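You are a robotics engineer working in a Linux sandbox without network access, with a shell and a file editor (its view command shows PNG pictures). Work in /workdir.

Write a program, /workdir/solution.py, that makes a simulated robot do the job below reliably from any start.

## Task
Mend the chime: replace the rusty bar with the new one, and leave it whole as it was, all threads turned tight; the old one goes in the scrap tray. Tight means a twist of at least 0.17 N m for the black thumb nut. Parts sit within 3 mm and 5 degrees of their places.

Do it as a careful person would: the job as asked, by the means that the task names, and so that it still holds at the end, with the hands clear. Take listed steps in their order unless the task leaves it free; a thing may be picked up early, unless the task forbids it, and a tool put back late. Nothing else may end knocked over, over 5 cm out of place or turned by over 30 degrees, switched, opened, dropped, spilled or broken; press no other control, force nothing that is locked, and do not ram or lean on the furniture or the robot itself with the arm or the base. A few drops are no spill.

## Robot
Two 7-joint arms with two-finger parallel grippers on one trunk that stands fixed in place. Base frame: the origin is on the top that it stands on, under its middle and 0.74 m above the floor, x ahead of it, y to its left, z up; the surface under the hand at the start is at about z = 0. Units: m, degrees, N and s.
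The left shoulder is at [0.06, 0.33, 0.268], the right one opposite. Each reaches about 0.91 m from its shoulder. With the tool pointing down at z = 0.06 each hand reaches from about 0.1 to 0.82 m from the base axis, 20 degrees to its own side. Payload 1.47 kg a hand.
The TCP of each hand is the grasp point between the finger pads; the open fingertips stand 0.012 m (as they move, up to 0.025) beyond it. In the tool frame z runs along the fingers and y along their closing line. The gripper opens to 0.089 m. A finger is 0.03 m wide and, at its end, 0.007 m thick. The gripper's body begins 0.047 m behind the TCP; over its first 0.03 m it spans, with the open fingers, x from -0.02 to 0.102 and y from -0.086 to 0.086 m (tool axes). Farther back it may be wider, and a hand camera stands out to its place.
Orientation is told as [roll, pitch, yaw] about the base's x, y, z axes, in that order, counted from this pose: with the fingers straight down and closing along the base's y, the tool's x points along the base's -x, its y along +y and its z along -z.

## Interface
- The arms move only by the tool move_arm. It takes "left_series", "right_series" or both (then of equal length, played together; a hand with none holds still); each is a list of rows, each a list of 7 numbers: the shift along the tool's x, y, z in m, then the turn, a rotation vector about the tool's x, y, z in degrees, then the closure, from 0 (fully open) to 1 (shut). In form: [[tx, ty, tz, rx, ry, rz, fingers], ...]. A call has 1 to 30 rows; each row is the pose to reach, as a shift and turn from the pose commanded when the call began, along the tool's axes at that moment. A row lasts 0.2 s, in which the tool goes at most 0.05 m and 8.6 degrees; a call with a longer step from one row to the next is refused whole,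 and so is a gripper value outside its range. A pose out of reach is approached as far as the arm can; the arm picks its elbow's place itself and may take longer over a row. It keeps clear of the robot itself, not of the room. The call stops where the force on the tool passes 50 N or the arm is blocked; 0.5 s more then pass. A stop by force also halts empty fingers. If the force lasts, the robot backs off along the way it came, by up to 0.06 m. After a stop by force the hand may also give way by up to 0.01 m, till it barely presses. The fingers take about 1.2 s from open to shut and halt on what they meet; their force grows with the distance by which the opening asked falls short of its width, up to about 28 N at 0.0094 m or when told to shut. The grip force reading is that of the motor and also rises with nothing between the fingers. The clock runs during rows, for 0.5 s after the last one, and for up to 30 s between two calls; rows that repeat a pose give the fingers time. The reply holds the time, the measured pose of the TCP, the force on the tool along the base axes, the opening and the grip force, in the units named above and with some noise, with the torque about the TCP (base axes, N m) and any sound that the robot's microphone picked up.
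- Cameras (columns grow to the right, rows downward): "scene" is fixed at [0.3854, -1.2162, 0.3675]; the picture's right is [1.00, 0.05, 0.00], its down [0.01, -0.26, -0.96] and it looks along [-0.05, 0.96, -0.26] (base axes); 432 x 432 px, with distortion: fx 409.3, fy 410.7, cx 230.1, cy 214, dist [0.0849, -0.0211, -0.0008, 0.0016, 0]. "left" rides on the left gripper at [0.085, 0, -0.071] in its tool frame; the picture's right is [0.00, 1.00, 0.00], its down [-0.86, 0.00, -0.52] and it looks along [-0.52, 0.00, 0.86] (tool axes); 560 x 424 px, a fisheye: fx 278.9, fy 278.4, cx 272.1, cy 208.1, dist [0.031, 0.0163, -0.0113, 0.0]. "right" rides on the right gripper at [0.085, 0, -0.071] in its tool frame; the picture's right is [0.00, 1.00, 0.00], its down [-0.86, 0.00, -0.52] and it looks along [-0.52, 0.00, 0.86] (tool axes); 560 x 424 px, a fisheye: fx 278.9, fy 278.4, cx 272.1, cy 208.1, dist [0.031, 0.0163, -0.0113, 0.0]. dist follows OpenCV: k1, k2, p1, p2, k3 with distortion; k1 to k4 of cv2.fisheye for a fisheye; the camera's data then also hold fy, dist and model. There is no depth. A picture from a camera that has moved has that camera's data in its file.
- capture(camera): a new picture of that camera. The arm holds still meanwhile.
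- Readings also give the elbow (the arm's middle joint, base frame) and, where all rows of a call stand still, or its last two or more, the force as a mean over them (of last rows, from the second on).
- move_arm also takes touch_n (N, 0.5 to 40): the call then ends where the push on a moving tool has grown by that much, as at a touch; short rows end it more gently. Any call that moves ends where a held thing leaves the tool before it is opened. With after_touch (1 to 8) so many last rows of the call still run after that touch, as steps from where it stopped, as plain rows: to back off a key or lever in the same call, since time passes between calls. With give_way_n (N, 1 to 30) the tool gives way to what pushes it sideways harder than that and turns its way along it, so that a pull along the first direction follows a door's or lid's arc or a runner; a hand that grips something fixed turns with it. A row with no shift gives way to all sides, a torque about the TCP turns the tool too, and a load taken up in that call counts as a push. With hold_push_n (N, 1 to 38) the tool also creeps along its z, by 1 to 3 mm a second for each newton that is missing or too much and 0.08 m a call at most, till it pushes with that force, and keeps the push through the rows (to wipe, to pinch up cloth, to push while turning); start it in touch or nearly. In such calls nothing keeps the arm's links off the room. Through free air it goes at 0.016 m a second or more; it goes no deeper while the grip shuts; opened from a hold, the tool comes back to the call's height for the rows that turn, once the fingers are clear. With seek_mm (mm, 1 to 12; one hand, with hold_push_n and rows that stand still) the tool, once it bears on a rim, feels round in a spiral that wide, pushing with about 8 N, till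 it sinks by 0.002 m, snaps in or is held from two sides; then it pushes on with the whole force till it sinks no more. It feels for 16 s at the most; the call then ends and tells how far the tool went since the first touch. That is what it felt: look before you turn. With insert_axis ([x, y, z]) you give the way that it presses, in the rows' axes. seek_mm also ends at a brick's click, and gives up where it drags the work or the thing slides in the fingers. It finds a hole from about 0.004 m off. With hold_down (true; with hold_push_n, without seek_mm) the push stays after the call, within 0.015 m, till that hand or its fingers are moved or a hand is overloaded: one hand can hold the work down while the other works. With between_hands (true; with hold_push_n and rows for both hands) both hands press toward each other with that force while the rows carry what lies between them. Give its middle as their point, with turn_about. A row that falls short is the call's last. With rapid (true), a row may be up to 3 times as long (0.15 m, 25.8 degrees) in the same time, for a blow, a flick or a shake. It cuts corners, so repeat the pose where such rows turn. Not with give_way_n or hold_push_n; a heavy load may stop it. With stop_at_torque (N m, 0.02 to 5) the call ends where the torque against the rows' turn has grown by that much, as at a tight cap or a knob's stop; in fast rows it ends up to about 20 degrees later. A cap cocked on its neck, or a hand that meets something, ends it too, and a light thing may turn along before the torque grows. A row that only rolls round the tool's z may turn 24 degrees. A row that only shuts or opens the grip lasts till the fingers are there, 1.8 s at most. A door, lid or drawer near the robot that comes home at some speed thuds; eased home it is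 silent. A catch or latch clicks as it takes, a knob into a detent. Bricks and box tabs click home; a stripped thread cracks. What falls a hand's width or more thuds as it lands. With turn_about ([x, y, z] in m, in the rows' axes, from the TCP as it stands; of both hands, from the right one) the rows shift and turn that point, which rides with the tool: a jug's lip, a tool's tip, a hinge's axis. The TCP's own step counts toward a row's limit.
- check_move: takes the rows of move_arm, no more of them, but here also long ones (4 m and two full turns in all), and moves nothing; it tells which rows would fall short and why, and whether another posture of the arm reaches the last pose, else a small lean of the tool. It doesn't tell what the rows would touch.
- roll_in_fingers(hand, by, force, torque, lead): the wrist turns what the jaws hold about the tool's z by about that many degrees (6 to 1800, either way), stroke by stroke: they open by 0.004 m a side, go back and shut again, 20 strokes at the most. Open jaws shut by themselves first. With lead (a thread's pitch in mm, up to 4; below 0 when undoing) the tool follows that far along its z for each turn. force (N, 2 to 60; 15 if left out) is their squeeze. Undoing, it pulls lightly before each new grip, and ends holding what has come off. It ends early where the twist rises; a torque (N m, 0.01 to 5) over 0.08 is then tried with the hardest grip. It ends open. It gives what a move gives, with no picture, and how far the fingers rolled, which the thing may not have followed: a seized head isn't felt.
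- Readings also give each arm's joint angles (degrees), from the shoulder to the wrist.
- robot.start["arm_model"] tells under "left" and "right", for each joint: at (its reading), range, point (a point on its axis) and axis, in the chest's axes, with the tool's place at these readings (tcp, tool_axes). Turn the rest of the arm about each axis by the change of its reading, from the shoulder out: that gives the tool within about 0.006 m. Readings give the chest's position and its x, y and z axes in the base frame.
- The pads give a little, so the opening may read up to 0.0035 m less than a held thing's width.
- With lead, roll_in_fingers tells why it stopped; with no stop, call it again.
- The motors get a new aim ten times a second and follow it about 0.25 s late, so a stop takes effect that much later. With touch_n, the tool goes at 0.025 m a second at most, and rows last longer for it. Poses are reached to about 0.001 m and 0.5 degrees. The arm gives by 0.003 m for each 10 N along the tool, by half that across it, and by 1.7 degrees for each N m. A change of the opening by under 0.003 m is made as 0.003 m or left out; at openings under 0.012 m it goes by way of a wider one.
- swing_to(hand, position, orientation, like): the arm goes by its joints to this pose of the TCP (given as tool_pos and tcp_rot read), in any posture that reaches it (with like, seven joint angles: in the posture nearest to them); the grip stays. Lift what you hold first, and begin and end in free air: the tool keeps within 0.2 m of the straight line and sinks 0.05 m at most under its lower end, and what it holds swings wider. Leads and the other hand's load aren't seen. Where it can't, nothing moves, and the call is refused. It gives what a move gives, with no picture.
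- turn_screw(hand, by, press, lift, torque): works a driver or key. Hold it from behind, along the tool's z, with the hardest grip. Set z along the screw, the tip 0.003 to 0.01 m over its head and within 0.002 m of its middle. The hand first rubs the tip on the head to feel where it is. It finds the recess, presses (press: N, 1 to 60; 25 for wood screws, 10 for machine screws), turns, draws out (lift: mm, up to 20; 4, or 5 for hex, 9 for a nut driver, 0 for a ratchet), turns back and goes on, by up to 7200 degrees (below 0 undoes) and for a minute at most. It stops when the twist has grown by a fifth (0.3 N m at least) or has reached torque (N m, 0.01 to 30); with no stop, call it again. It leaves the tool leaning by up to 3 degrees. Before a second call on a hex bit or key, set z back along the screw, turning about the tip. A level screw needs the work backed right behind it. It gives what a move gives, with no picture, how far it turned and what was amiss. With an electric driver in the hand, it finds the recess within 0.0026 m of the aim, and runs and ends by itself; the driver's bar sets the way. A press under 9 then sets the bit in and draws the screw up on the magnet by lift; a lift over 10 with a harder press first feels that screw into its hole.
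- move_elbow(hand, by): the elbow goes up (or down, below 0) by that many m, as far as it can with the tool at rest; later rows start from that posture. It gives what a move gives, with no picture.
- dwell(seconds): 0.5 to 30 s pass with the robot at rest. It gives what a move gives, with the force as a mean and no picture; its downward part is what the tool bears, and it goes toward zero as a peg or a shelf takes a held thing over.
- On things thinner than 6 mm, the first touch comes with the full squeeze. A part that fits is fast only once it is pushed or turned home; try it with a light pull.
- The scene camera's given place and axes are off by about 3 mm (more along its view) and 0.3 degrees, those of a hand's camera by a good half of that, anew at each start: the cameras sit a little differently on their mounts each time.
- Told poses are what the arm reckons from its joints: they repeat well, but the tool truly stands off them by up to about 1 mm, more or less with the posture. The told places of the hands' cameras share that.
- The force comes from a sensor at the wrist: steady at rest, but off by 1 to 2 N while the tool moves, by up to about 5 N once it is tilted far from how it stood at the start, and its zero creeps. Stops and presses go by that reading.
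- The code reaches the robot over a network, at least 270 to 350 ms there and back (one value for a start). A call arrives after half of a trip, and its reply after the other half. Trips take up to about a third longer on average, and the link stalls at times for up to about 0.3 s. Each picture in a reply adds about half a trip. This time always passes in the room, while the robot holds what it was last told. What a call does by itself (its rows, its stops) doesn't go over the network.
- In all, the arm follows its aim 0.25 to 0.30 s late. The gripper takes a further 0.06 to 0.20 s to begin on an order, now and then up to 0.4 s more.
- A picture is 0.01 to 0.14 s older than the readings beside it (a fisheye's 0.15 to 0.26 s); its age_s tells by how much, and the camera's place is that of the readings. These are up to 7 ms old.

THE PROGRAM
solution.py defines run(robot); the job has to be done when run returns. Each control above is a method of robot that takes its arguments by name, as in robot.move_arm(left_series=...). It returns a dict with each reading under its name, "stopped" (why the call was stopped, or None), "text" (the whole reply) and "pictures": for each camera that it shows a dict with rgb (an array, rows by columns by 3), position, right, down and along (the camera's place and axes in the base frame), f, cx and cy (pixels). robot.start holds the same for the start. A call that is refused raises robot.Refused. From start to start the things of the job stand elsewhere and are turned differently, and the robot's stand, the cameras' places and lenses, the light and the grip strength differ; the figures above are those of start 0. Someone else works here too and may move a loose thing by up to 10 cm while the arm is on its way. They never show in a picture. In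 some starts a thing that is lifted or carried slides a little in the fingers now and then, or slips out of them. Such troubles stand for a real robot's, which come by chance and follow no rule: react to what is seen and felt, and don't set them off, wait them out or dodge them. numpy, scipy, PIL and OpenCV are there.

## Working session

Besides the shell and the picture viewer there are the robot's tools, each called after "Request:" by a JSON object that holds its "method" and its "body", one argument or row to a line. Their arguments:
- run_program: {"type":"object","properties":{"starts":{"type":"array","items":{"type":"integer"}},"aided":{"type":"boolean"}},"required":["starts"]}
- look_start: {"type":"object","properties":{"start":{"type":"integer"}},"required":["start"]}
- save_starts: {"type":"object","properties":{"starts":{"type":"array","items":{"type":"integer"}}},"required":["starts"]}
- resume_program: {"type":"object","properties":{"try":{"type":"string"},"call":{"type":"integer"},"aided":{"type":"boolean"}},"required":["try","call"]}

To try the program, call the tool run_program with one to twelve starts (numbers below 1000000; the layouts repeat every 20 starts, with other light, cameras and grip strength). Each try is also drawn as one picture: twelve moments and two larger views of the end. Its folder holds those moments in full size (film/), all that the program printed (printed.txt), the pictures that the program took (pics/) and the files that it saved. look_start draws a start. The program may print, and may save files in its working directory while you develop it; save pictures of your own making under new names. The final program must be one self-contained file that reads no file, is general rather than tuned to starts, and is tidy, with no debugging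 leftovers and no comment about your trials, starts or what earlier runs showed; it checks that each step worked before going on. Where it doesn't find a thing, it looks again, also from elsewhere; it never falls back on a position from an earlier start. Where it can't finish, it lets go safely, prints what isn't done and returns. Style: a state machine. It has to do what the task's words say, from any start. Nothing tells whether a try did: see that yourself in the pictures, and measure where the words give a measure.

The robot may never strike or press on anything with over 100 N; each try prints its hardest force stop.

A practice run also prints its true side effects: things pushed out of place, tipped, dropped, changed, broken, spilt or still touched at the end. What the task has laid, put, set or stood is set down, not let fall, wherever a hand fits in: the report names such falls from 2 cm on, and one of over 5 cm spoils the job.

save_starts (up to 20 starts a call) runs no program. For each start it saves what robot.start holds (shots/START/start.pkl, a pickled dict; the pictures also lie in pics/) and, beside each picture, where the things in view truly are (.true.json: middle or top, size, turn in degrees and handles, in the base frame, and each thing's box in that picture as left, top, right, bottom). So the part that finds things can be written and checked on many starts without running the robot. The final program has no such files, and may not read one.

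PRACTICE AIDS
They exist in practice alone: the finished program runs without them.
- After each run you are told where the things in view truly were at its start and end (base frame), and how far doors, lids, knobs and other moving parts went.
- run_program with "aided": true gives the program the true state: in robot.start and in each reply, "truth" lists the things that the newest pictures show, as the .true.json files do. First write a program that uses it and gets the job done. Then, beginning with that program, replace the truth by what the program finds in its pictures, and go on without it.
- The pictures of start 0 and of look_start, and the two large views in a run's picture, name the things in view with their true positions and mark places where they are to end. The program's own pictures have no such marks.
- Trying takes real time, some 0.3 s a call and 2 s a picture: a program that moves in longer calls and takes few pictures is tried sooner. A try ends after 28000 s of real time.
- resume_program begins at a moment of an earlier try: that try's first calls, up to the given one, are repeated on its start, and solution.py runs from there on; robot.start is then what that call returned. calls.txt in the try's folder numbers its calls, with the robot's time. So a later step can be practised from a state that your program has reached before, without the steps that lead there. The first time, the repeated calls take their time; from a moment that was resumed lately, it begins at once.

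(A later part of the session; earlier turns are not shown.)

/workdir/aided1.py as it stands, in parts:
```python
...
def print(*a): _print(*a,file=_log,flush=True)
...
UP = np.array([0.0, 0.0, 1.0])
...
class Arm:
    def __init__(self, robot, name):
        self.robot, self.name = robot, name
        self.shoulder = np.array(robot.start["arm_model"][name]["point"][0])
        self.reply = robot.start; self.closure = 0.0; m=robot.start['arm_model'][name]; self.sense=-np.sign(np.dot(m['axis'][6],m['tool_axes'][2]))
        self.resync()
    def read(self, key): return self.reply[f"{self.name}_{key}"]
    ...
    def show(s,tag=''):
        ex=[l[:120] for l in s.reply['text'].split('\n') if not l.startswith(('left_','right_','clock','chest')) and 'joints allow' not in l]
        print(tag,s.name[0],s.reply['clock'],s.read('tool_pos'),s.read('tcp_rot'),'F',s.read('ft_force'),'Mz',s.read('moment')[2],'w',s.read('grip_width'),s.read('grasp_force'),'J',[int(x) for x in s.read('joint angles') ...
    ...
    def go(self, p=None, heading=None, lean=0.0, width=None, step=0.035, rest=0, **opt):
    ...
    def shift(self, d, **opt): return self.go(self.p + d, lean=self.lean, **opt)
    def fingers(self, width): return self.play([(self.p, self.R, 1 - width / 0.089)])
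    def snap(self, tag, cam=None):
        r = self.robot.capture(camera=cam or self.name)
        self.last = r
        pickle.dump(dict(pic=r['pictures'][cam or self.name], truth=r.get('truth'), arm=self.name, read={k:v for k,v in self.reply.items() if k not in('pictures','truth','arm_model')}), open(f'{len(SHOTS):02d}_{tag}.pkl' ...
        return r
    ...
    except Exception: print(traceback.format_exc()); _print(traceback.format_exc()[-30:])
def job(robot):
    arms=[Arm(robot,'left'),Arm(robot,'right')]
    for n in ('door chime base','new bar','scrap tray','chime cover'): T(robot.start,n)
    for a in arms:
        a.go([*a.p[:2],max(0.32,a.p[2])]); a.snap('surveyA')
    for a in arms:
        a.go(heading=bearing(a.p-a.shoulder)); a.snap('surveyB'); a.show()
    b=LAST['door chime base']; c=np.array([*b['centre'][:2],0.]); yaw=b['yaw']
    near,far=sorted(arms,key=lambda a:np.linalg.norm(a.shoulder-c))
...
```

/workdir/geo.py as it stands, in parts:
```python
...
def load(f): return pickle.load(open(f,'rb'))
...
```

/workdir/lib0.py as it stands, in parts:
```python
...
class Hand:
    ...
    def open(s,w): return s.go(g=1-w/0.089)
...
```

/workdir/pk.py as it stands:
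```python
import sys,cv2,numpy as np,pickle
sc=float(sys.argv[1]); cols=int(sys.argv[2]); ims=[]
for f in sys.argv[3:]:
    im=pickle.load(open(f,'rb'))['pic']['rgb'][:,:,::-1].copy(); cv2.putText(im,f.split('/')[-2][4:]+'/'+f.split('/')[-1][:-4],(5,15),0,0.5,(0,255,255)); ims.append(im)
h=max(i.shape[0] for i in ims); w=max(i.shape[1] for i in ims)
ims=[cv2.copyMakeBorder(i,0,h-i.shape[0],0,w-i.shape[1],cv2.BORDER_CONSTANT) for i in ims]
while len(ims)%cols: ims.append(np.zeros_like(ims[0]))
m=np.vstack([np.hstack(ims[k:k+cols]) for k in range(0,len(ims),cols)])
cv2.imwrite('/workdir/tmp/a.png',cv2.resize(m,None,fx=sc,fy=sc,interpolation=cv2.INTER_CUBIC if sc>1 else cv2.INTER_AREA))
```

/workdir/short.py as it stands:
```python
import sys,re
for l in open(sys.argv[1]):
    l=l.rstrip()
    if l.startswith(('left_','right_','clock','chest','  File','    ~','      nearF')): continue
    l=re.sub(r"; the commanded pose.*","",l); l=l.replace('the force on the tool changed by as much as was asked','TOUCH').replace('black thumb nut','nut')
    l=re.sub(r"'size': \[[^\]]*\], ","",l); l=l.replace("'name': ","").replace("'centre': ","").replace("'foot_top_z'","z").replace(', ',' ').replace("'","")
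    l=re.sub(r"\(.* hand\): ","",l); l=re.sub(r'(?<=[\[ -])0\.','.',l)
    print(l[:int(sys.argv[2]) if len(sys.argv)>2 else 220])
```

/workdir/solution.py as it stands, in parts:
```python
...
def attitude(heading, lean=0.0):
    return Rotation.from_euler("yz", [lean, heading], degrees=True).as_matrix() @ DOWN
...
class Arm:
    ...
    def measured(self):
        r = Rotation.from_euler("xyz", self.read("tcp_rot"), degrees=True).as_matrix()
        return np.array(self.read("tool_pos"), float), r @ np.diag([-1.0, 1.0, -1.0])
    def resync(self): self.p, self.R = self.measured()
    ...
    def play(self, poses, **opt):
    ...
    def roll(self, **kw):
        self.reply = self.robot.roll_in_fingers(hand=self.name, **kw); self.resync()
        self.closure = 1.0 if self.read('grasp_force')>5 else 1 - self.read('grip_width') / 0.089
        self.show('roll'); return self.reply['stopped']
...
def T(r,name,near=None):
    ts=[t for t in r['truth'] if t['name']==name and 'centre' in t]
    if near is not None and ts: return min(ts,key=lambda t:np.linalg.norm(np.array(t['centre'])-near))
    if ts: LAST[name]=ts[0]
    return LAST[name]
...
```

View /workdir/tmp/a.png

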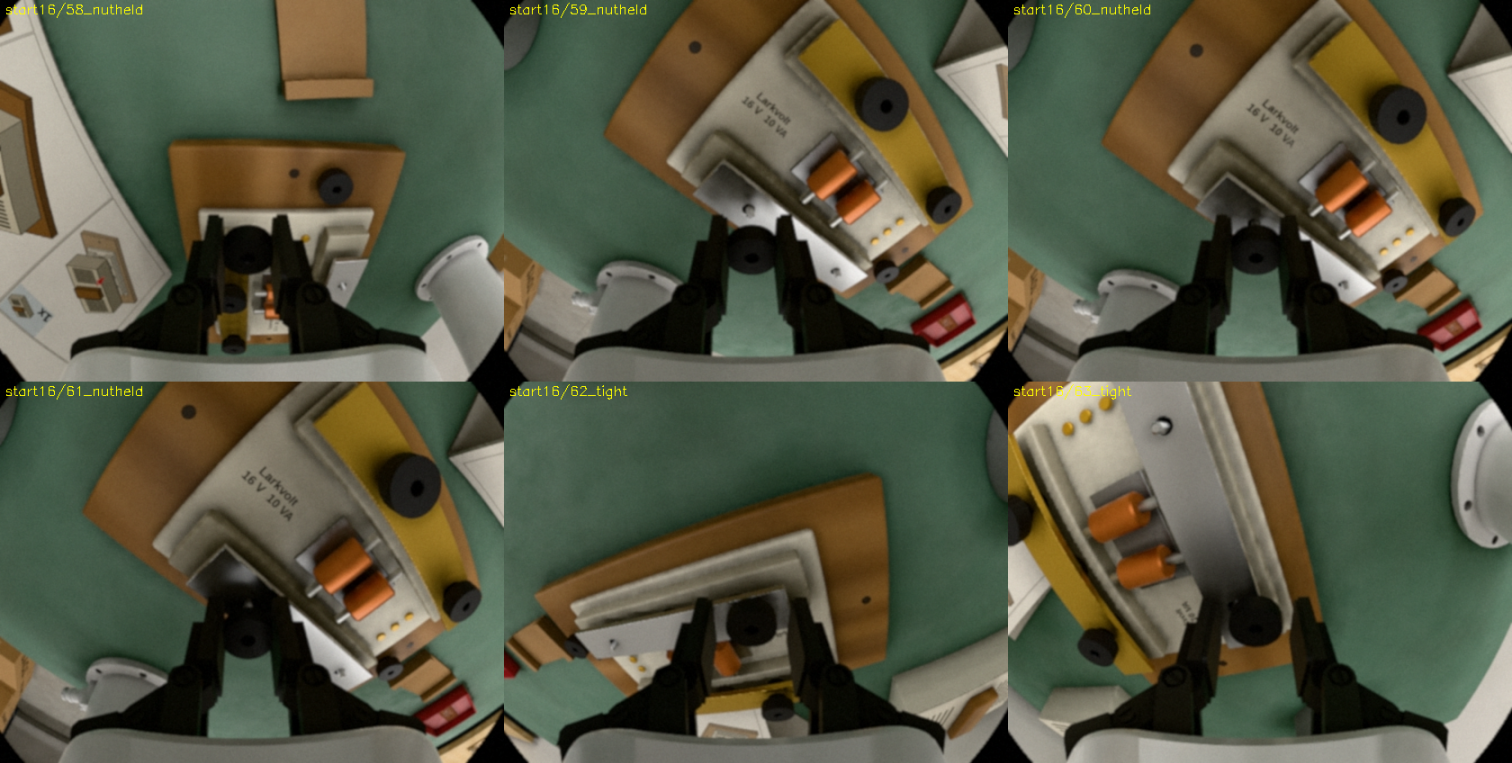

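```bash
cd /workdir; grep -n " 51[2-9]\.[0-9] s" runs/017_start16/calls.txt; python - <<'E'
s=open('aided1.py').read()
lib=s[:s.index('def job(robot):')].replace("robot.start[\"arm_model\"][name][\"point\"][0]","[0.06,0.33 if name=='left' else -0.33,0]").replace("m=robot.start['arm_model'][name]; self.sense=-np.sign(np.dot(m['axis'][6],m['tool_axes'][2]))","self.sense=1 if name=='left' else -1")
open('lib1.py','w').write(lib)
E
cat > q1.py <<'E'
def job(robot):
    a=Arm(robot,'left'); a.closure=1.0 if a.read('grasp_force')>5 else 1-a.read('grip_width')/0.089
    def tr(names):
        r=a.snap('s'); print('     ',[(t['name'][-5:],t['centre'],t['yaw'],t['tilt']) for t in r['truth'] if t['name'] in names and 'centre' in t and np.hypot(*(np.array(t['centre'])-a.p)[:2])<(0.03 if 'nut' in t['name'] else 1)])
    if robot.start['clock']<600:
        for i in range(13):
            a.shift(-UP*0.001,rest=2); a.show(); print('      M',a.read('moment')); tr(['door chime base','black thumb nut'])
    else:
        tr(['chime cover'])
        a.go([*a.p[:2],0.0865],rest=1); a.show(); print(a.reply['text']); tr(['chime cover'])
        a.fingers(0); a.show(); print(a.reply['text']); tr(['chime cover'])
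        a.go([*a.p[:2],0.16]); a.show(); tr(['chime cover'])
        a.fingers(0.089); a.show(); tr(['chime cover'])
        a.fingers(0.0); a.show(); tr(['chime cover'])
E
cat lib1.py q1.py > solution.py
```

```text
203:203 513.2 s move_arm
204:204 513.5 s capture
205:205 514.9 s move_arm
206:206 515.2 s capture
207:207 519.0 s move_arm
208:208 519.3 s capture
```

Request:
{"method": "resume_program", "body": {
  "try": "017_start16",
  "call": 205,
  "aided": true
}}

```text
start 16: the program ran to its end; ended at 541 s after 26 calls; force stops 0; side effects: chime nut0 is still touched; picture: runs/018_start16/film.png
truly, at the start (base frame, m): new bar middle [0.428, -0.346, 0.019], turned -38.0 degrees; chime cover middle [0.262, -0.163, 0.057], turned -45.0 degrees; scrap tray top [0.58, -0.516, 0.004], turned -45.0 degrees; card rest middle [0.428, -0.346, 0.009], turned -38.0 degrees; scrap tray middle [0.58, -0.516, 0.013], turned -45.0 degrees; leaflet middle [0.573, -0.095, 0.133], turned -28.0 degrees; door chime base middle [0.262, -0.163, 0.03], turned -45.0 degrees
truly, at the end (base frame, m): brass tone bar middle [0.296, -0.128, 0.052], turned -46.0 degrees; new bar middle [0.231, -0.193, 0.052], turned -47.0 degrees; black thumb nut middle [0.199, -0.16, 0.067], turned 104.0 degrees; black thumb nut middle [0.333, -0.271, 0.026], turned -29.0 degrees; black thumb nut middle [0.265, -0.096, 0.062], turned -45.0 degrees; black thumb nut middle [0.328, -0.16, 0.062], turned -45.0 degrees; chime cover middle [0.25, 0.2, 0.039], turned -45.0 degrees; rusty bar middle [0.581, -0.516, 0.006], turned -45.0 degrees; scrap tray top [0.58, -0.517, 0.004], turned -45.0 degrees; door chime base middle [0.263, -0.16, 0.03], turned -46.0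 degrees; card rest middle [0.428, -0.346, 0.009], turned -38.0 degrees; leaflet middle [0.573, -0.095, 0.133], turned -28.0 degrees; scrap tray middle [0.58, -0.517, 0.013], turned -45.0 degrees
```

Request:
{"method": "resume_program", "body": {
  "try": "017_start0",
  "call": 282,
  "aided": true
}}

```text
start 0: the program ran to its end; ended at 834 s after 11 calls; force stops 0; side effects: none; picture: runs/019_start0/film.png
truly, at the start (base frame, m): new bar middle [0.353, -0.463, 0.019], turned -66.0 degrees; chime cover middle [0.226, -0.198, 0.057], turned -45.0 degrees; scrap tray top [0.544, -0.552, 0.004], turned -45.0 degrees; leaflet middle [0.509, -0.138, 0.133], turned -46.0 degrees; card rest middle [0.353, -0.463, 0.009], turned -66.0 degrees; scrap tray middle [0.544, -0.552, 0.013], turned -45.0 degrees; door chime base middle [0.226, -0.198, 0.03], turned -45.0 degrees
truly, at the end (base frame, m): brass tone bar middle [0.259, -0.165, 0.052], turned -45.0 degrees; new bar middle [0.192, -0.23, 0.052], turned -45.0 degrees; black thumb nut middle [0.162, -0.198, 0.062], turned 0.0 degrees; black thumb nut middle [0.225, -0.262, 0.062], turned 87.0 degrees; black thumb nut middle [0.227, -0.133, 0.062], turned -45.0 degrees; black thumb nut middle [0.29, -0.197, 0.062], turned -45.0 degrees; chime cover middle [0.231, 0.16, 0.039], turned -45.0 degrees; rusty bar middle [0.545, -0.551, 0.006], turned -45.0 degrees; scrap tray top [0.544, -0.552, 0.004], turned -45.0 degrees; scrap tray middle [0.544, -0.552, 0.013], turned -45.0 degrees; card rest middle [0.353, -0.463, 0.009], turned -66.0 degrees; door chime base middle [0.226, -0.198, 0.03], turned -45.0 degrees; leaflet middle [0.509, -0.138, 0.133], turned -46.0 degrees
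```

```bash
cd /workdir; python short.py runs/018_start16/log.txt 200; echo; python short.py runs/019_start0/log.txt 250; cat runs/019_start0/calls.txt | tail -12
```

```text
 l 516.4 [.1984 -.1607 .092] [-.4 -.1 -92.9] F [-.4 .4 -.1] Mz .0 w .024 27.7 J [74 17 0 117 0 44 160]
      M [-.06 -.06 .0]
      [(b nut [.199 -.162 .074] 102.0 0) ( base [.263 -.163 .03] -45.0 0)]
 l 518.4 [.1985 -.1607 .0911] [-.4 .0 -92.9] F [-.4 .5 -.2] Mz .01 w .024 28.1 J [74 18 0 118 0 44 160]
      M [-.06 -.06 .01]
      [(b nut [.199 -.162 .073] 102.0 0) ( base [.263 -.163 .03] -45.0 0)]
 l 520.3 [.1984 -.1608 .0898] [-.4 .0 -92.9] F [-.5 .4 -.3] Mz .01 w .024 28.1 J [74 18 0 118 0 43 160]
      M [-.06 -.08 .01]
      [(b nut [.199 -.162 .071] 102.0 0) ( base [.263 -.163 .03] -45.0 0)]
 l 522.2 [.1983 -.1609 .0885] [-.4 .0 -92.9] F [-.4 .5 -.3] Mz .01 w .024 27.9 J [74 18 0 118 0 43 160]
      M [-.08 -.06 .01]
      [(b nut [.199 -.162 .07] 102.0 0) ( base [.263 -.163 .03] -45.0 0)]
 l 524.2 [.1985 -.1606 .0877] [-.4 .0 -92.9] F [-.4 .4 -.3] Mz .0 w .024 27.7 J [74 18 0 118 0 43 160]
      M [-.05 -.07 .0]
      [(b nut [.199 -.162 .069] 102.0 0) ( base [.263 -.163 .03] -45.0 0)]
 l 526.2 [.1985 -.1609 .0868] [-.4 -.1 -92.9] F [-.2 .2 .4] Mz .01 w .024 28.0 J [74 18 0 118 0 43 160]
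      M [-.05 -.04 .01]
      [(b nut [.199 -.162 .069] 102.0 0) ( base [.263 -.163 .03] -45.0 0)]
 l 528.1 [.1985 -.1609 .0868] [-.4 -.1 -92.9] F [-.5 1.2 2.4] Mz .0 w .024 28.0 J [74 18 0 118 0 43 160]
      M [-.05 -.03 .0]
      [(b nut [.199 -.162 .069] 102.0 0) ( base [.263 -.163 .03] -45.0 0)]
 l 530.1 [.1984 -.1613 .0859] [-.4 -.1 -92.9] F [-.6 .1 2.4] Mz .01 w .0244 28.2 J [74 18 0 118 1 43 160]
      M [-.04 -.06 .01]
      [(b nut [.199 -.16 .067] 105.0 0) ( base [.263 -.16 .03] -46.0 0)]
 l 532.0 [.1984 -.1613 .0859] [-.4 -.1 -92.9] F [-1.3 2.1 4.5] Mz .03 w .0244 27.8 J [74 18 0 118 0 43 160]
      M [-.03 -.08 .03]
      [(b nut [.199 -.16 .067] 105.0 0) ( base [.263 -.16 .03] -46.0 0)]
 l 534.0 [.1984 -.1613 .0859] [-.4 -.1 -92.9] F [-1.5 3.3 6.6] Mz .02 w .0244 27.9 J [74 18 0 118 0 43 160]
      M [.0 -.06 .02]
      [(b nut [.199 -.16 .067] 105.0 0) ( base [.263 -.16 .03] -46.0 0)]
 l 536.0 [.1985 -.1614 .0859] [-.4 -.1 -92.9] F [-1.7 4.3 8.5] Mz .03 w .0244 27.8 J [74 18 0 118 0 43 160]
      M [.03 -.05 .03]
      [(b nut [.199 -.16 .067] 104.0 0) ( base [.263 -.16 .03] -46.0 0)]
 l 537.9 [.1985 -.1614 .0858] [-.4 .0 -92.9] F [-2.1 5.4 10.4] Mz .03 w .0244 27.8 J [74 18 0 118 1 43 160]
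      M [.06 -.05 .03]
      [(b nut [.199 -.16 .067] 104.0 0) ( base [.263 -.16 .03] -46.0 0)]
 l 539.9 [.1985 -.1615 .0858] [-.5 .0 -92.9] F [-2.2 6.3 12.5] Mz .03 w .024 27.9 J [74 18 0 117 1 43 160]
      M [.13 .02 .03]
      [(b nut [.199 -.16 .067] 104.0 0) ( base [.263 -.16 .03] -46.0 0)]

      [(cover [.25 .2 .039] -45.0 0)]
 l 819.1 [.2557 .1954 .0939] [1.6 -.1 -135.4] F [-1.2 -6.4 11.5] Mz -.1 w .0673 5.1 J [51 -39 -23 173 -20 44 92]
left joints allow a turn about the tools z of: [300.0 -120.0]
      [(cover [.254 .138 .039] -44.0 0)]
 l 825.5 [.2517 .1986 .0881] [.0 -.1 -135.0] F [-2.2 .8 4.9] Mz .06 w .0245 21.3 J [52 -38 -22 173 -20 44 93]
left joints allow a turn about the tools z of: [300.0 -120.0]
      [(cover [.231 .16 .039] -45.0 0)]
 l 827.5 [.2509 .1993 .16] [.0 -.1 -135.1] F [-1.2 -.2 -.2] Mz .03 w .0245 21.1 J [53 -50 -19 166 -16 63 93]
      [(cover [.231 .16 .039] -45.0 0)]
 l 830.9 [.2521 .1992 .1601] [.0 -.1 -135.0] F [-1.2 -.1 -.3] Mz .03 w .0889 .1 J [53 -49 -19 166 -16 63 93]
      [(cover [.231 .16 .039] -45.0 0)]
 l 833.7 [.2521 .1993 .16] [.0 -.1 -135.0] F [-1.2 -.1 -.2] Mz .03 w .0 21.3 J [53 -49 -19 166 -16 63 93]
      [(cover [.231 .16 .039] -45.0 0)]
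282 816.9 s move_arm
283 817.2 s capture
284 819.1 s move_arm
285 819.4 s capture
286 825.5 s move_arm
287 825.8 s capture
288 827.5 s move_arm
289 827.9 s capture
290 830.9 s move_arm
291 831.3 s capture
292 833.7 s move_arm
293 834.0 s capture
```

```bash
cd /workdir
python - <<'E'
import pickle
d=pickle.load(open('runs/017_start0/63_tight.pkl','rb'))
for t in d['truth']: print(t)
E
cat > q2.py <<'E'
def job(robot):
    a=Arm(robot,'left'); a.closure=1.0
    def tr():
        r=a.snap('s'); n=T(r,'black thumb nut',a.p); b=T(r,'door chime base'); return n,b
    a.go(a.measured()[0]+np.array([-0.0003,-0.0015,0]),rest=2); a.show(); print(tr())
    a.shift(-UP*0.012,step=0.0007,touch_n=2.5); print(tr()); h=a.heading
    a.play([(a.p,attitude(h-12*i),1.0) for i in range(1,11)],hold_push_n=4); a.show('started'); n,b=tr(); print(n,b)
    a.fingers(0.036); a.go([*n['centre'][:2],0.086],27)
    for i in range(5):
        if a.roll(by=1800,lead=1.0,torque=0.06): break
    n,b=tr(); print(n,b)
    a.go([*n['centre'][:2],0.081],70,width=0.036,rest=1); a.fingers(0); a.show(); print(tr()[0])
    def step(d):
        a.play([(a.p,attitude(a.heading+d),1.0)]*3); m=[a.read('moment')[2]]
        for i in range(2): a.play([(a.p,a.R,1.0)]*2); m.append(a.read('moment')[2])
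        n,b=tr(); print('cmd',round(a.heading,1),'yaw',a.read('tcp_rot')[2],'nut',n['yaw'],'base',b['yaw'],'Mz',m,'F',a.read('ft_force'),[l for l in a.reply['text'].split('\n') if 'heard' in l])
    for i in range(16): step(-3)
    a.fingers(0.036); print('open',tr()[0]); a.fingers(0); print('shut',tr()[0])
    for i in range(14): step(3)
E
cat lib1.py q2.py > solution.py
```

```text
{'name': 'brass tone bar', 'centre': [0.258, -0.165, 0.052], 'size': [0.172, 0.028, 0.004], 'yaw': -45.0, 'tilt': 0, 'foot_top_z': [0.05, 0.055]}
{'name': 'new bar', 'centre': [0.191, -0.229, 0.052], 'size': [0.152, 0.028, 0.004], 'yaw': -45.0, 'tilt': 0, 'foot_top_z': [0.05, 0.055]}
{'name': 'black thumb nut', 'centre': [0.161, -0.198, 0.062], 'size': [0.025, 0.025, 0.016], 'yaw': 0.0, 'tilt': 0, 'foot_top_z': [0.054, 0.07]}
{'name': 'black thumb nut', 'centre': [0.293, -0.306, 0.026], 'size': [0.025, 0.025, 0.016], 'yaw': -32.0, 'tilt': 0, 'foot_top_z': [0.018, 0.034]}
{'name': 'black thumb nut', 'centre': [0.227, -0.133, 0.062], 'size': [0.025, 0.025, 0.016], 'yaw': -45.0, 'tilt': 0, 'foot_top_z': [0.054, 0.07]}
{'name': 'black thumb nut', 'centre': [0.29, -0.197, 0.062], 'size': [0.025, 0.025, 0.016], 'yaw': -45.0, 'tilt': 0, 'foot_top_z': [0.054, 0.07]}
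{'name': 'chime cover', 'centre': [0.25, 0.2, 0.039], 'size': [0.209, 0.151, 0.078], 'yaw': -45.0, 'tilt': 0, 'foot_top_z': [0.0, 0.078]}
{'name': 'scrap tray', 'top': [0.544, -0.552, 0.004], 'size': [0.19, 0.1], 'yaw': -45.0}
{'name': 'door chime base', 'centre': [0.226, -0.197, 0.03], 'size': [0.3, 0.18, 0.061], 'yaw': -45.0, 'tilt': 0, 'foot_top_z': [0.0, 0.061]}
{'name': 'card rest', 'centre': [0.353, -0.463, 0.009], 'size': [0.12, 0.06, 0.017], 'yaw': -66.0, 'tilt': 0, 'foot_top_z': [0.0, 0.017]}
{'name': 'leaflet', 'centre': [0.509, -0.138, 0.133], 'size': [0.42, 0.193, 0.265], 'yaw': -46.0, 'tilt': 0, 'foot_top_z': [0.0, 0.265]}
{'name': 'scrap tray', 'centre': [0.544, -0.552, 0.013], 'size': [0.2, 0.11, 0.025], 'yaw': -45.0, 'tilt': 0, 'foot_top_z': [0.0, 0.025]}
```

Request:
{"method": "resume_program", "body": {
  "try": "017_start16",
  "call": 205,
  "aided": true
}}

```text
start 16: the program ran to its end; ended at 831 s after 139 calls; force stops 0; side effects: chime nut0 is still touched; picture: runs/020_start16/film.png
truly, at the start (base frame, m): new bar middle [0.428, -0.346, 0.019], turned -38.0 degrees; chime cover middle [0.262, -0.163, 0.057], turned -45.0 degrees; scrap tray top [0.58, -0.516, 0.004], turned -45.0 degrees; card rest middle [0.428, -0.346, 0.009], turned -38.0 degrees; scrap tray middle [0.58, -0.516, 0.013], turned -45.0 degrees; leaflet middle [0.573, -0.095, 0.133], turned -28.0 degrees; door chime base middle [0.262, -0.163, 0.03], turned -45.0 degrees
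truly, at the end (base frame, m): brass tone bar middle [0.297, -0.129, 0.052], turned -46.0 degrees; new bar middle [0.229, -0.193, 0.052], turned -46.0 degrees; black thumb nut middle [0.199, -0.161, 0.062], turned 107.0 degrees; black thumb nut middle [0.331, -0.272, 0.026], turned -30.0 degrees; black thumb nut middle [0.266, -0.097, 0.062], turned -46.0 degrees; black thumb nut middle [0.328, -0.162, 0.062], turned -46.0 degrees; chime cover middle [0.25, 0.2, 0.039], turned -45.0 degrees; rusty bar middle [0.581, -0.516, 0.006], turned -45.0 degrees; scrap tray top [0.58, -0.517, 0.004], turned -45.0 degrees; door chime base middle [0.264, -0.161, 0.03], turned -46.0 degrees; card rest middle [0.428, -0.346, 0.009], turned -38.0 degrees; leaflet middle [0.573, -0.095, 0.133], turned -28.0 degrees; scrap tray middle [0.58, -0.517, 0.013], turned -45.0 degrees
```

```bash
cd /workdir; python short.py runs/020_start16/log.txt 220
```

```text
 l 516.4 [.1983 -.1623 .093] [-.4 -.1 -92.9] F [-.5 .4 -.2] Mz .0 w .024 27.7 J [75 18 0 117 0 44 160]
({nut [.199 -.163 .075] yaw: 102.0 tilt: 0 z: [.066 .083]} {door chime base [.263 -.163 .03] yaw: -45.0 tilt: 0 z: [.0 .061]})
   ! l 520.8 [.1986 -.1625 .0832] [-.3 .0 -92.9] F [-.3 .2 -.2] Mz .01 w .024 28.1 J [75 19 0 117 0 43 160] stopped in row 16 TOUCH
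({nut [.199 -.163 .067] yaw: 102.0 tilt: 0 z: [.059 .075]} {door chime base [.263 -.163 .03] yaw: -45.0 tilt: 0 z: [.0 .061]})
started l 524.2 [.1991 -.164 .0827] [.1 -.1 147.0] F [.3 .5 3.1] Mz .03 w .024 28.1 J [56 20 18 117 -9 43 47]
{nut [.199 -.163 .067] yaw: -18.0 tilt: 0 z: [.059 .075]} {door chime base [.263 -.163 .03] yaw: -45.0 tilt: 0 z: [.0 .061]}
roll l 601.7 [.1981 -.1616 .082] [.2 -.3 -83.1] F [-.3 .5 -.3] Mz .0 w .036 .1 J [18 35 61 116 -40 52 -160] fingers rolled: 1190.0 strokes: 7
roll l 678.6 [.1983 -.1613 .0811] [-.2 -.4 31.0] F [-.1 .8 -.4] Mz .0 w .036 .1 J [35 25 41 117 -23 45 -57] fingers rolled: 828.0 strokes: 7 stopped: the twist at the wrist rose to the torque asked for
{nut [.199 -.161 .062] yaw: 106.0 tilt: 0 z: [.054 .071]} {door chime base [.263 -.161 .03] yaw: -45.0 tilt: 0 z: [.0 .061]}
 l 688.5 [.1984 -.1609 .0808] [.0 .0 -110.0] F [-1.3 1.6 .3] Mz .05 w .0248 27.7 J [68 19 6 118 -3 42 146]
{nut [.199 -.161 .062] yaw: 106.0 tilt: 0 z: [.054 .071]}
cmd 67.0 yaw -112.8 nut 104.0 base -45.0 Mz [-.01 -.01 .08] F [.4 -.2 -.5] []
cmd 64.0 yaw -115.8 nut 101.0 base -45.0 Mz [-.03 .06 -.02] F [-.4 1.9 .5] []
cmd 61.0 yaw -118.9 nut 100.0 base -45.0 Mz [.03 .05 -.06] F [.0 1.3 .2] []
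cmd 58.0 yaw -121.8 nut 100.0 base -45.0 Mz [-.01 .02 .11] F [.6 .3 -.4] []
cmd 55.0 yaw -124.8 nut 98.0 base -45.0 Mz [.15 .07 -.04] F [.0 2.0 .4] []
cmd 52.0 yaw -127.9 nut 96.0 base -45.0 Mz [.22 .03 -.11] F [-.5 2.9 -.6] []
cmd 49.0 yaw -130.9 nut 93.0 base -45.0 Mz [.1 .17 .05] F [.3 .2 -.5] []
cmd 46.0 yaw -133.6 nut 91.0 base -45.0 Mz [.23 .11 .02] F [.3 .0 -.5] []
cmd 43.0 yaw -136.9 nut 89.0 base -45.0 Mz [.29 .2 .06] F [.5 1.0 -.5] []
cmd 40.0 yaw -139.9 nut 86.0 base -46.0 Mz [.19 .09 .17] F [.7 1.4 -.6] []
cmd 37.0 yaw -142.8 nut 84.0 base -46.0 Mz [.19 .2 .09] F [-.1 3.4 -.5] []
cmd 34.0 yaw -145.7 nut 82.0 base -46.0 Mz [.21 .09 .1] F [-.3 3.1 -.5] []
cmd 31.0 yaw -148.7 nut 80.0 base -46.0 Mz [.31 .21 .1] F [.0 2.1 -.6] []
cmd 28.0 yaw -151.6 nut 78.0 base -46.0 Mz [.23 .19 .18] F [.0 2.8 -.5] []
cmd 25.0 yaw -154.5 nut 76.0 base -46.0 Mz [.33 .07 .06] F [.1 1.3 -.7] []
cmd 22.0 yaw -157.7 nut 75.0 base -46.0 Mz [.23 .17 .08] F [.1 2.5 -.7] []
open {nut [.199 -.161 .062] yaw: 75.0 tilt: 0 z: [.054 .07]}
shut {nut [.199 -.161 .062] yaw: 75.0 tilt: 0 z: [.054 .07]}
cmd 25.0 yaw -155.0 nut 75.0 base -46.0 Mz [-.04 -.06 .15] F [-.6 .4 -.7] []
cmd 28.0 yaw -151.9 nut 76.0 base -46.0 Mz [-.1 -.05 .03] F [.0 -.5 -.4] []
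cmd 31.0 yaw -149.1 nut 76.0 base -46.0 Mz [-.18 .0 -.01] F [-.9 1.8 1.0] []
cmd 34.0 yaw -146.1 nut 77.0 base -46.0 Mz [-.14 -.07 .04] F [.9 2.0 .2] []
cmd 37.0 yaw -143.0 nut 79.0 base -46.0 Mz [-.26 -.06 .09] F [.0 .0 -.4] []
cmd 40.0 yaw -139.9 nut 82.0 base -46.0 Mz [-.07 -.04 .01] F [.2 .9 -.3] []
cmd 43.0 yaw -136.9 nut 85.0 base -46.0 Mz [-.03 -.08 -.16] F [-.5 2.3 1.4] []
cmd 46.0 yaw -133.9 nut 88.0 base -46.0 Mz [-.01 -.12 -.08] F [-.4 2.6 1.5] []
cmd 49.0 yaw -131.1 nut 91.0 base -46.0 Mz [-.16 -.16 .05] F [.2 -.1 -.3] []
cmd 52.0 yaw -128.0 nut 94.0 base -46.0 Mz [-.04 -.06 -.09] F [-.5 2.0 .6] []
cmd 55.0 yaw -124.9 nut 97.0 base -46.0 Mz [-.07 .04 .11] F [.4 .9 -.3] []
cmd 58.0 yaw -122.0 nut 100.0 base -46.0 Mz [-.08 -.1 .07] F [.1 1.1 .0] []
cmd 61.0 yaw -119.1 nut 103.0 base -46.0 Mz [.04 .02 .06] F [.2 .7 -.5] []
cmd 64.0 yaw -116.0 nut 107.0 base -46.0 Mz [-.02 .03 .01] F [.4 -.6 -.4] []
```

```bash
cd /workdir; cat > q3.py <<'E'
def job(robot):
    a=Arm(robot,'left'); a.closure=1.0
    def tr():
        r=a.snap('s'); n=T(r,'black thumb nut',a.p); b=T(r,'door chime base'); return n,b
    def st(tag):
        n,b=tr(); print(tag,'yaw',a.read('tcp_rot')[2],'nut',n['yaw']-b['yaw'],'base',b['centre'][:2],b['yaw'],'Mz',a.read('moment')[2],[l for l in a.reply['text'].split('\n') if 'heard' in l],a.reply['stopped'] and 'STOP')
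    def spin(d,n,**o):
        h=a.heading; a.play([(a.p,attitude(h+d*i/n),1.0) for i in range(1,n+1)],**o)
    a.go(a.measured()[0]+np.array([-0.0003,-0.0015,0]),rest=2)
    a.shift(-UP*0.012,step=0.0007,touch_n=2.5); h=a.heading
    a.play([(a.p,attitude(h-12*i),1.0) for i in range(1,11)],hold_push_n=4); n,b=tr()
    a.fingers(0.036); a.go([*n['centre'][:2],0.086],27)
    for i in range(5):
        if a.roll(by=1800,lead=1.0,torque=0.06): break
    st('seat')
    def regrip(h=75):
        a.fingers(0.036); a.go([*tr()[0]['centre'][:2],0.081],h,width=0.036,rest=1); a.fingers(0)
    for t in (0.1,0.17,0.22,0.28,0.34):
        regrip(); spin(-45,30,stop_at_torque=t); st(f'stop{t}')
    regrip()
    for i in range(5): spin(-24,8); st('slip')
    m=[]
    for i in range(16): spin(-1.5,1); m.append(a.read('moment')[2])
    print(m,np.mean(m)); st('end')
    regrip(0); spin(70,20); st('loosened')
    a.fingers(0.036); a.go(heading=27)
    for t in (0.25,0.35,0.5,1.0): a.roll(by=180,lead=1.0,torque=t); st(f'roll{t}'); a.go([*tr()[0]['centre'][:2],0.081],27)
    a.shift(UP*0.04); n=T(a.last,'black thumb nut',np.array([0.266,-0.097,0.06])); a.go([*n['centre'][:2],0.12],0); a.go([*n['centre'][:2],0.081],rest=1); regrip(0); st('brass')
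    for i in range(3): spin(-24,8); st('slip')
    regrip(-30)
    for t in (0.1,0.17,0.22,0.28):
        regrip(-30); spin(15,10,stop_at_torque=t); st(f'undo{t}')
E
sed -i 's/if short or self.reply\["stopped"\]: self.show(.   !.)/if short: self.show("   !")/' lib1.py; cat lib1.py q3.py > solution.py
```

```text
(no output)
```

Request:
{"method": "resume_program", "body": {
  "try": "017_start16",
  "call": 205,
  "aided": true
}}

```text
start 16: the program ran to its end; ended at 903 s after 140 calls; force stops 0; side effects: chime nut2 is still touched; picture: runs/021_start16/film.png
truly, at the start (base frame, m): new bar middle [0.428, -0.346, 0.019], turned -38.0 degrees; chime cover middle [0.262, -0.163, 0.057], turned -45.0 degrees; scrap tray top [0.58, -0.516, 0.004], turned -45.0 degrees; card rest middle [0.428, -0.346, 0.009], turned -38.0 degrees; scrap tray middle [0.58, -0.516, 0.013], turned -45.0 degrees; leaflet middle [0.573, -0.095, 0.133], turned -28.0 degrees; door chime base middle [0.262, -0.163, 0.03], turned -45.0 degrees
truly, at the end (base frame, m): brass tone bar middle [0.3, -0.128, 0.052], turned -48.0 degrees; new bar middle [0.231, -0.19, 0.052], turned -48.0 degrees; black thumb nut middle [0.202, -0.157, 0.062], turned 72.0 degrees; black thumb nut middle [0.331, -0.271, 0.026], turned -31.0 degrees; black thumb nut middle [0.27, -0.095, 0.062], turned -73.0 degrees; black thumb nut middle [0.331, -0.161, 0.062], turned -47.0 degrees; chime cover middle [0.25, 0.2, 0.039], turned -45.0 degrees; rusty bar middle [0.581, -0.516, 0.006], turned -45.0 degrees; scrap tray top [0.58, -0.517, 0.004], turned -45.0 degrees; door chime base middle [0.266, -0.159, 0.03], turned -48.0 degrees; leaflet middle [0.573, -0.095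, 0.133], turned -28.0 degrees; card rest middle [0.428, -0.346, 0.009], turned -38.0 degrees; scrap tray middle [0.58, -0.517, 0.013], turned -45.0 degrees
```

```bash
cd /workdir; python short.py runs/021_start16/log.txt 220
```

```text
roll l 589.0 [.1982 -.163 .0827] [-.7 -.1 -83.1] F [-.5 .5 -.3] Mz .01 w .036 .2 J [18 36 61 115 -40 52 -161] fingers rolled: 1010.0 strokes: 6
roll l 655.0 [.1981 -.1612 .082] [.3 .5 -83.8] F [-.2 1.0 -.6] Mz -.01 w .036 .1 J [18 37 62 115 -41 54 -161] fingers rolled: 900.0 strokes: 6
roll l 679.5 [.198 -.1614 .0821] [.1 .1 -27.7] F [.0 .8 -.4] Mz .0 w .036 .0 J [25 30 52 116 -32 49 -111] fingers rolled: 90.0 strokes: 3 stopped: the twist at the wrist rose to the torque asked for
seat yaw -27.7 nut 151.0 base [.263 -.161] -45.0 Mz .0 [] STOP
stop0.1 yaw -105.9 nut 151.0 base [.263 -.161] -45.0 Mz -.07 [] STOP
stop0.17 yaw -112.1 nut 144.0 base [.263 -.161] -45.0 Mz -.13 [] STOP
stop0.22 yaw -115.0 nut 134.0 base [.263 -.161] -45.0 Mz -.2 [] STOP
stop0.28 yaw -106.0 nut 134.0 base [.263 -.161] -45.0 Mz -.22 [] STOP
stop0.34 yaw -121.8 nut 122.0 base [.263 -.161] -45.0 Mz -.12 [] STOP
slip yaw -128.5 nut 121.0 base [.263 -.161] -45.0 Mz .25 [] None
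slip yaw -152.0 nut 122.0 base [.262 -.161] -46.0 Mz .31 [] None
slip yaw -176.5 nut 121.0 base [.262 -.161] -46.0 Mz .11 [] None
slip yaw 159.4 nut 120.0 base [.262 -.161] -46.0 Mz .19 [] None
slip yaw 135.4 nut 120.0 base [.262 -.16] -46.0 Mz .22 [] None
[.3 .21 .27 .22 .17 .18 .17 .14 .17 .17 .25 .24 .32 .37 .43 .43] .2525
end yaw 111.8 nut 117.0 base [.262 -.16] -46.0 Mz .43 [] None
loosened yaw -109.9 nut 186.0 base [.262 -.16] -46.0 Mz .0 [] None
roll l 797.7 [.1972 -.1597 .0807] [.0 -.1 -164.1] F [-.2 1.1 -.5] Mz .01 w .0372 .0 J [59 19 15 118 -7 42 95] fingers rolled: 40.0 strokes: 2 stopped: the twist at the wrist rose to the torque asked for
roll0.25 yaw -164.1 nut 137.0 base [.262 -.16] -46.0 Mz .01 [] STOP
roll l 813.3 [.1982 -.1596 .0806] [.0 -.1 -172.0] F [-.2 .9 -.4] Mz .01 w .0372 .1 J [58 19 16 118 -8 42 88] fingers rolled: 16.0 strokes: 2 stopped: the twist at the wrist rose to the torque asked for
roll0.35 yaw -172.0 nut 129.0 base [.263 -.16] -46.0 Mz .01 [] STOP
roll l 826.9 [.1975 -.16 .0811] [-.1 .1 26.9] F [-.1 1.0 -.4] Mz .0 w .0372 .2 J [32 25 44 117 -24 45 -61] fingers rolled: 180.0 strokes: 2
roll0.5 yaw 26.9 nut 121.0 base [.263 -.16] -46.0 Mz .0 [] None
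roll l 843.8 [.1983 -.1599 .0805] [.2 -.2 27.3] F [-.2 .9 -.4] Mz .0 w .036 .1 J [33 25 43 117 -24 46 -61] fingers rolled: 180.0 strokes: 2
roll1.0 yaw 27.3 nut 120.0 base [.266 -.159] -48.0 Mz .0 [] None
brass yaw 179.9 nut 1.0 base [.266 -.159] -48.0 Mz -.01 [] None
slip yaw 156.7 nut -18.0 base [.266 -.159] -48.0 Mz .27 [] None
slip yaw 132.3 nut -24.0 base [.266 -.159] -48.0 Mz .21 [] None
slip yaw 108.2 nut -25.0 base [.266 -.159] -48.0 Mz .29 [] None
undo0.1 yaw 150.6 nut -25.0 base [.266 -.16] -48.0 Mz .33 [] STOP
undo0.17 yaw 150.4 nut -25.0 base [.266 -.159] -48.0 Mz .21 [] STOP
undo0.22 yaw 150.2 nut -25.0 base [.266 -.159] -48.0 Mz .25 [] STOP
undo0.28 yaw 153.9 nut -25.0 base [.266 -.159] -48.0 Mz .09 [] STOP
```

```bash
cd /workdir
cat > q4.py <<'E'
def job(robot):
    a=Arm(robot,'left'); a.closure=1.0
    def tr():
        r=a.snap('s'); n=T(r,'black thumb nut',a.p); b=T(r,'door chime base'); return n,b
    a.go(a.measured()[0]+np.array([-0.0003,-0.0015,0]),rest=2)
    a.shift(-UP*0.012,step=0.0007,touch_n=2.5); h=a.heading
    a.play([(a.p,attitude(h-12*i),1.0) for i in range(1,11)],hold_push_n=4); n,b=tr()
    a.fingers(0.036); a.shift(UP*0.04)
    for xy in ([0.328,-0.162],[0.264,-0.098]):
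        n=T(a.last,'black thumb nut',np.array([*xy,0.06])); a.go([*n['centre'][:2],0.12],-20); a.go([*n['centre'][:2],0.081],rest=1); a.fingers(0)
        a.play([(a.p,a.R,1.0)]*3,give_way_n=1); a.resync(); a.show()
        def block(d):
            m=[]
            for i in range(6): a.play([(a.p,attitude(a.heading+d),1.0)]); m.append(a.read('moment')[2])
            n,b=tr(); print('yaw',a.read('tcp_rot')[2],'nut',n['yaw']-b['yaw'],n['foot_top_z'],'mean',round(np.mean(m),3),m)
        if xy[0]>0.3:
            for i in range(8): block(1)
            for i in range(18): block(-1)
        else:
            for i in range(9): block(-1)
        a.fingers(0.036); a.shift(UP*0.04)
E
cat lib1.py q4.py > solution.py
```

```text
(no output)
```

Request:
{"method": "resume_program", "body": {
  "try": "017_start16",
  "call": 205,
  "aided": true
}}

```text
start 16: the program ran to its end; ended at 791 s after 263 calls; force stops 0; side effects: none; picture: runs/022_start16/film.png
truly, at the start (base frame, m): new bar middle [0.428, -0.346, 0.019], turned -38.0 degrees; chime cover middle [0.262, -0.163, 0.057], turned -45.0 degrees; scrap tray top [0.58, -0.516, 0.004], turned -45.0 degrees; card rest middle [0.428, -0.346, 0.009], turned -38.0 degrees; scrap tray middle [0.58, -0.516, 0.013], turned -45.0 degrees; leaflet middle [0.573, -0.095, 0.133], turned -28.0 degrees; door chime base middle [0.262, -0.163, 0.03], turned -45.0 degrees
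truly, at the end (base frame, m): brass tone bar middle [0.295, -0.129, 0.052], turned -45.0 degrees; new bar middle [0.228, -0.193, 0.052], turned -45.0 degrees; black thumb nut middle [0.198, -0.162, 0.067], turned -18.0 degrees; black thumb nut middle [0.331, -0.271, 0.026], turned -29.0 degrees; black thumb nut middle [0.263, -0.097, 0.062], turned -72.0 degrees; black thumb nut middle [0.327, -0.161, 0.062], turned -74.0 degrees; chime cover middle [0.25, 0.2, 0.039], turned -45.0 degrees; rusty bar middle [0.581, -0.516, 0.006], turned -45.0 degrees; scrap tray top [0.58, -0.517, 0.004], turned -45.0 degrees; door chime base middle [0.262, -0.161, 0.03], turned -45.0 degrees; leaflet middle [0.573, -0.095, 0.133], turned -28.0 degrees; card rest middle [0.428, -0.346, 0.009], turned -38.0 degrees; scrap tray middle [0.58, -0.517, 0.013], turned -45.0 degrees
```

```bash
cd /workdir; python short.py runs/022_start16/log.txt 220
```

```text
 l 531.9 [.3256 -.161 .0796] [.0 .1 160.0] F [-1.2 .3 .8] Mz -.02 w .0248 27.8 J [50 27 12 106 -7 46 46]
yaw 166.0 nut 6.0 [.055 .071] mean -.123 [-.12 -.15 -.13 -.13 -.09 -.12]
yaw 172.0 nut 12.0 [.055 .071] mean -.072 [-.08 -.1 -.1 -.06 -.07 -.02]
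yaw 178.1 nut 18.0 [.055 .071] mean -.042 [-.04 -.05 -.04 -.05 -.04 -.03]
yaw -175.9 nut 24.0 [.055 .071] mean -.02 [-.02 .01 -.02 -.03 -.03 -.03]
yaw -170.0 nut 30.0 [.055 .071] mean -.017 [-.02 -.01 -.02 -.02 -.02 -.01]
yaw -164.1 nut 36.0 [.055 .071] mean -.018 [-.02 -.01 -.02 -.01 -.03 -.02]
yaw -158.0 nut 42.0 [.055 .071] mean -.02 [-.02 -.02 -.02 -.02 -.02 -.02]
yaw -152.1 nut 48.0 [.055 .071] mean -.015 [-.01 -.02 .0 -.03 .0 -.03]
yaw -158.0 nut 42.0 [.055 .071] mean .007 [.02 .0 .01 .01 .03 -.03]
yaw -163.7 nut 36.0 [.055 .071] mean .018 [.03 .01 .02 .01 .02 .02]
yaw -169.7 nut 31.0 [.055 .071] mean .027 [.03 .03 .03 .02 .03 .02]
yaw -175.7 nut 25.0 [.055 .071] mean .018 [.03 .01 .02 .02 .01 .02]
yaw 178.3 nut 19.0 [.055 .071] mean .01 [.01 .03 .01 .01 .01 -.01]
yaw 172.5 nut 13.0 [.055 .071] mean .035 [-.01 .06 .02 .04 .07 .03]
yaw 166.4 nut 7.0 [.054 .07] mean .075 [.05 .08 .05 .07 .09 .11]
yaw 160.5 nut 2.0 [.054 .07] mean .103 [.07 .14 .09 .07 .17 .08]
yaw 154.5 nut -2.0 [.054 .07] mean .113 [.07 .17 .01 .18 .16 .09]
yaw 148.6 nut -4.0 [.054 .07] mean .137 [.13 .13 .14 .11 .16 .15]
yaw 142.8 nut -8.0 [.054 .07] mean .162 [.11 .16 .12 .19 .15 .24]
yaw 136.6 nut -14.0 [.054 .07] mean .153 [.08 .15 .16 .16 .18 .19]
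yaw 130.6 nut -19.0 [.054 .07] mean .152 [.1 .16 .14 .16 .14 .21]
yaw 124.8 nut -22.0 [.054 .07] mean .303 [.17 .31 .31 .36 .25 .42]
yaw 118.9 nut -26.0 [.054 .07] mean .373 [.33 .35 .36 .34 .44 .42]
yaw 112.8 nut -28.0 [.054 .07] mean .348 [.41 .34 .33 .31 .37 .33]
yaw 106.8 nut -29.0 [.054 .07] mean .243 [.34 .26 .25 .17 .22 .22]
yaw 100.6 nut -29.0 [.054 .07] mean .188 [.21 .17 .17 .21 .2 .17]
 l 723.7 [.2633 -.0985 .0817] [-.3 .0 160.2] F [1.7 1.3 .1] Mz -.05 w .0248 27.7 J [46 14 18 126 -7 40 50]
yaw 154.7 nut -3.0 [.054 .07] mean .165 [.14 .13 .15 .22 .19 .16]
yaw 148.6 nut -4.0 [.054 .07] mean .157 [.15 .17 .17 .1 .21 .14]
yaw 142.8 nut -8.0 [.054 .07] mean .183 [.13 .22 .12 .25 .16 .22]
yaw 136.9 nut -12.0 [.054 .07] mean .23 [.26 .2 .31 .13 .22 .26]
yaw 130.9 nut -17.0 [.054 .07] mean .328 [.33 .24 .32 .32 .37 .39]
yaw 125.0 nut -21.0 [.054 .07] mean .298 [.2 .26 .34 .36 .2 .43]
yaw 118.9 nut -24.0 [.054 .07] mean .405 [.44 .42 .44 .43 .4 .3]
yaw 112.9 nut -26.0 [.054 .07] mean .277 [.35 .34 .08 .33 .26 .3]
yaw 106.8 nut -27.0 [.054 .07] mean .278 [.32 .31 .21 .27 .29 .27]
```

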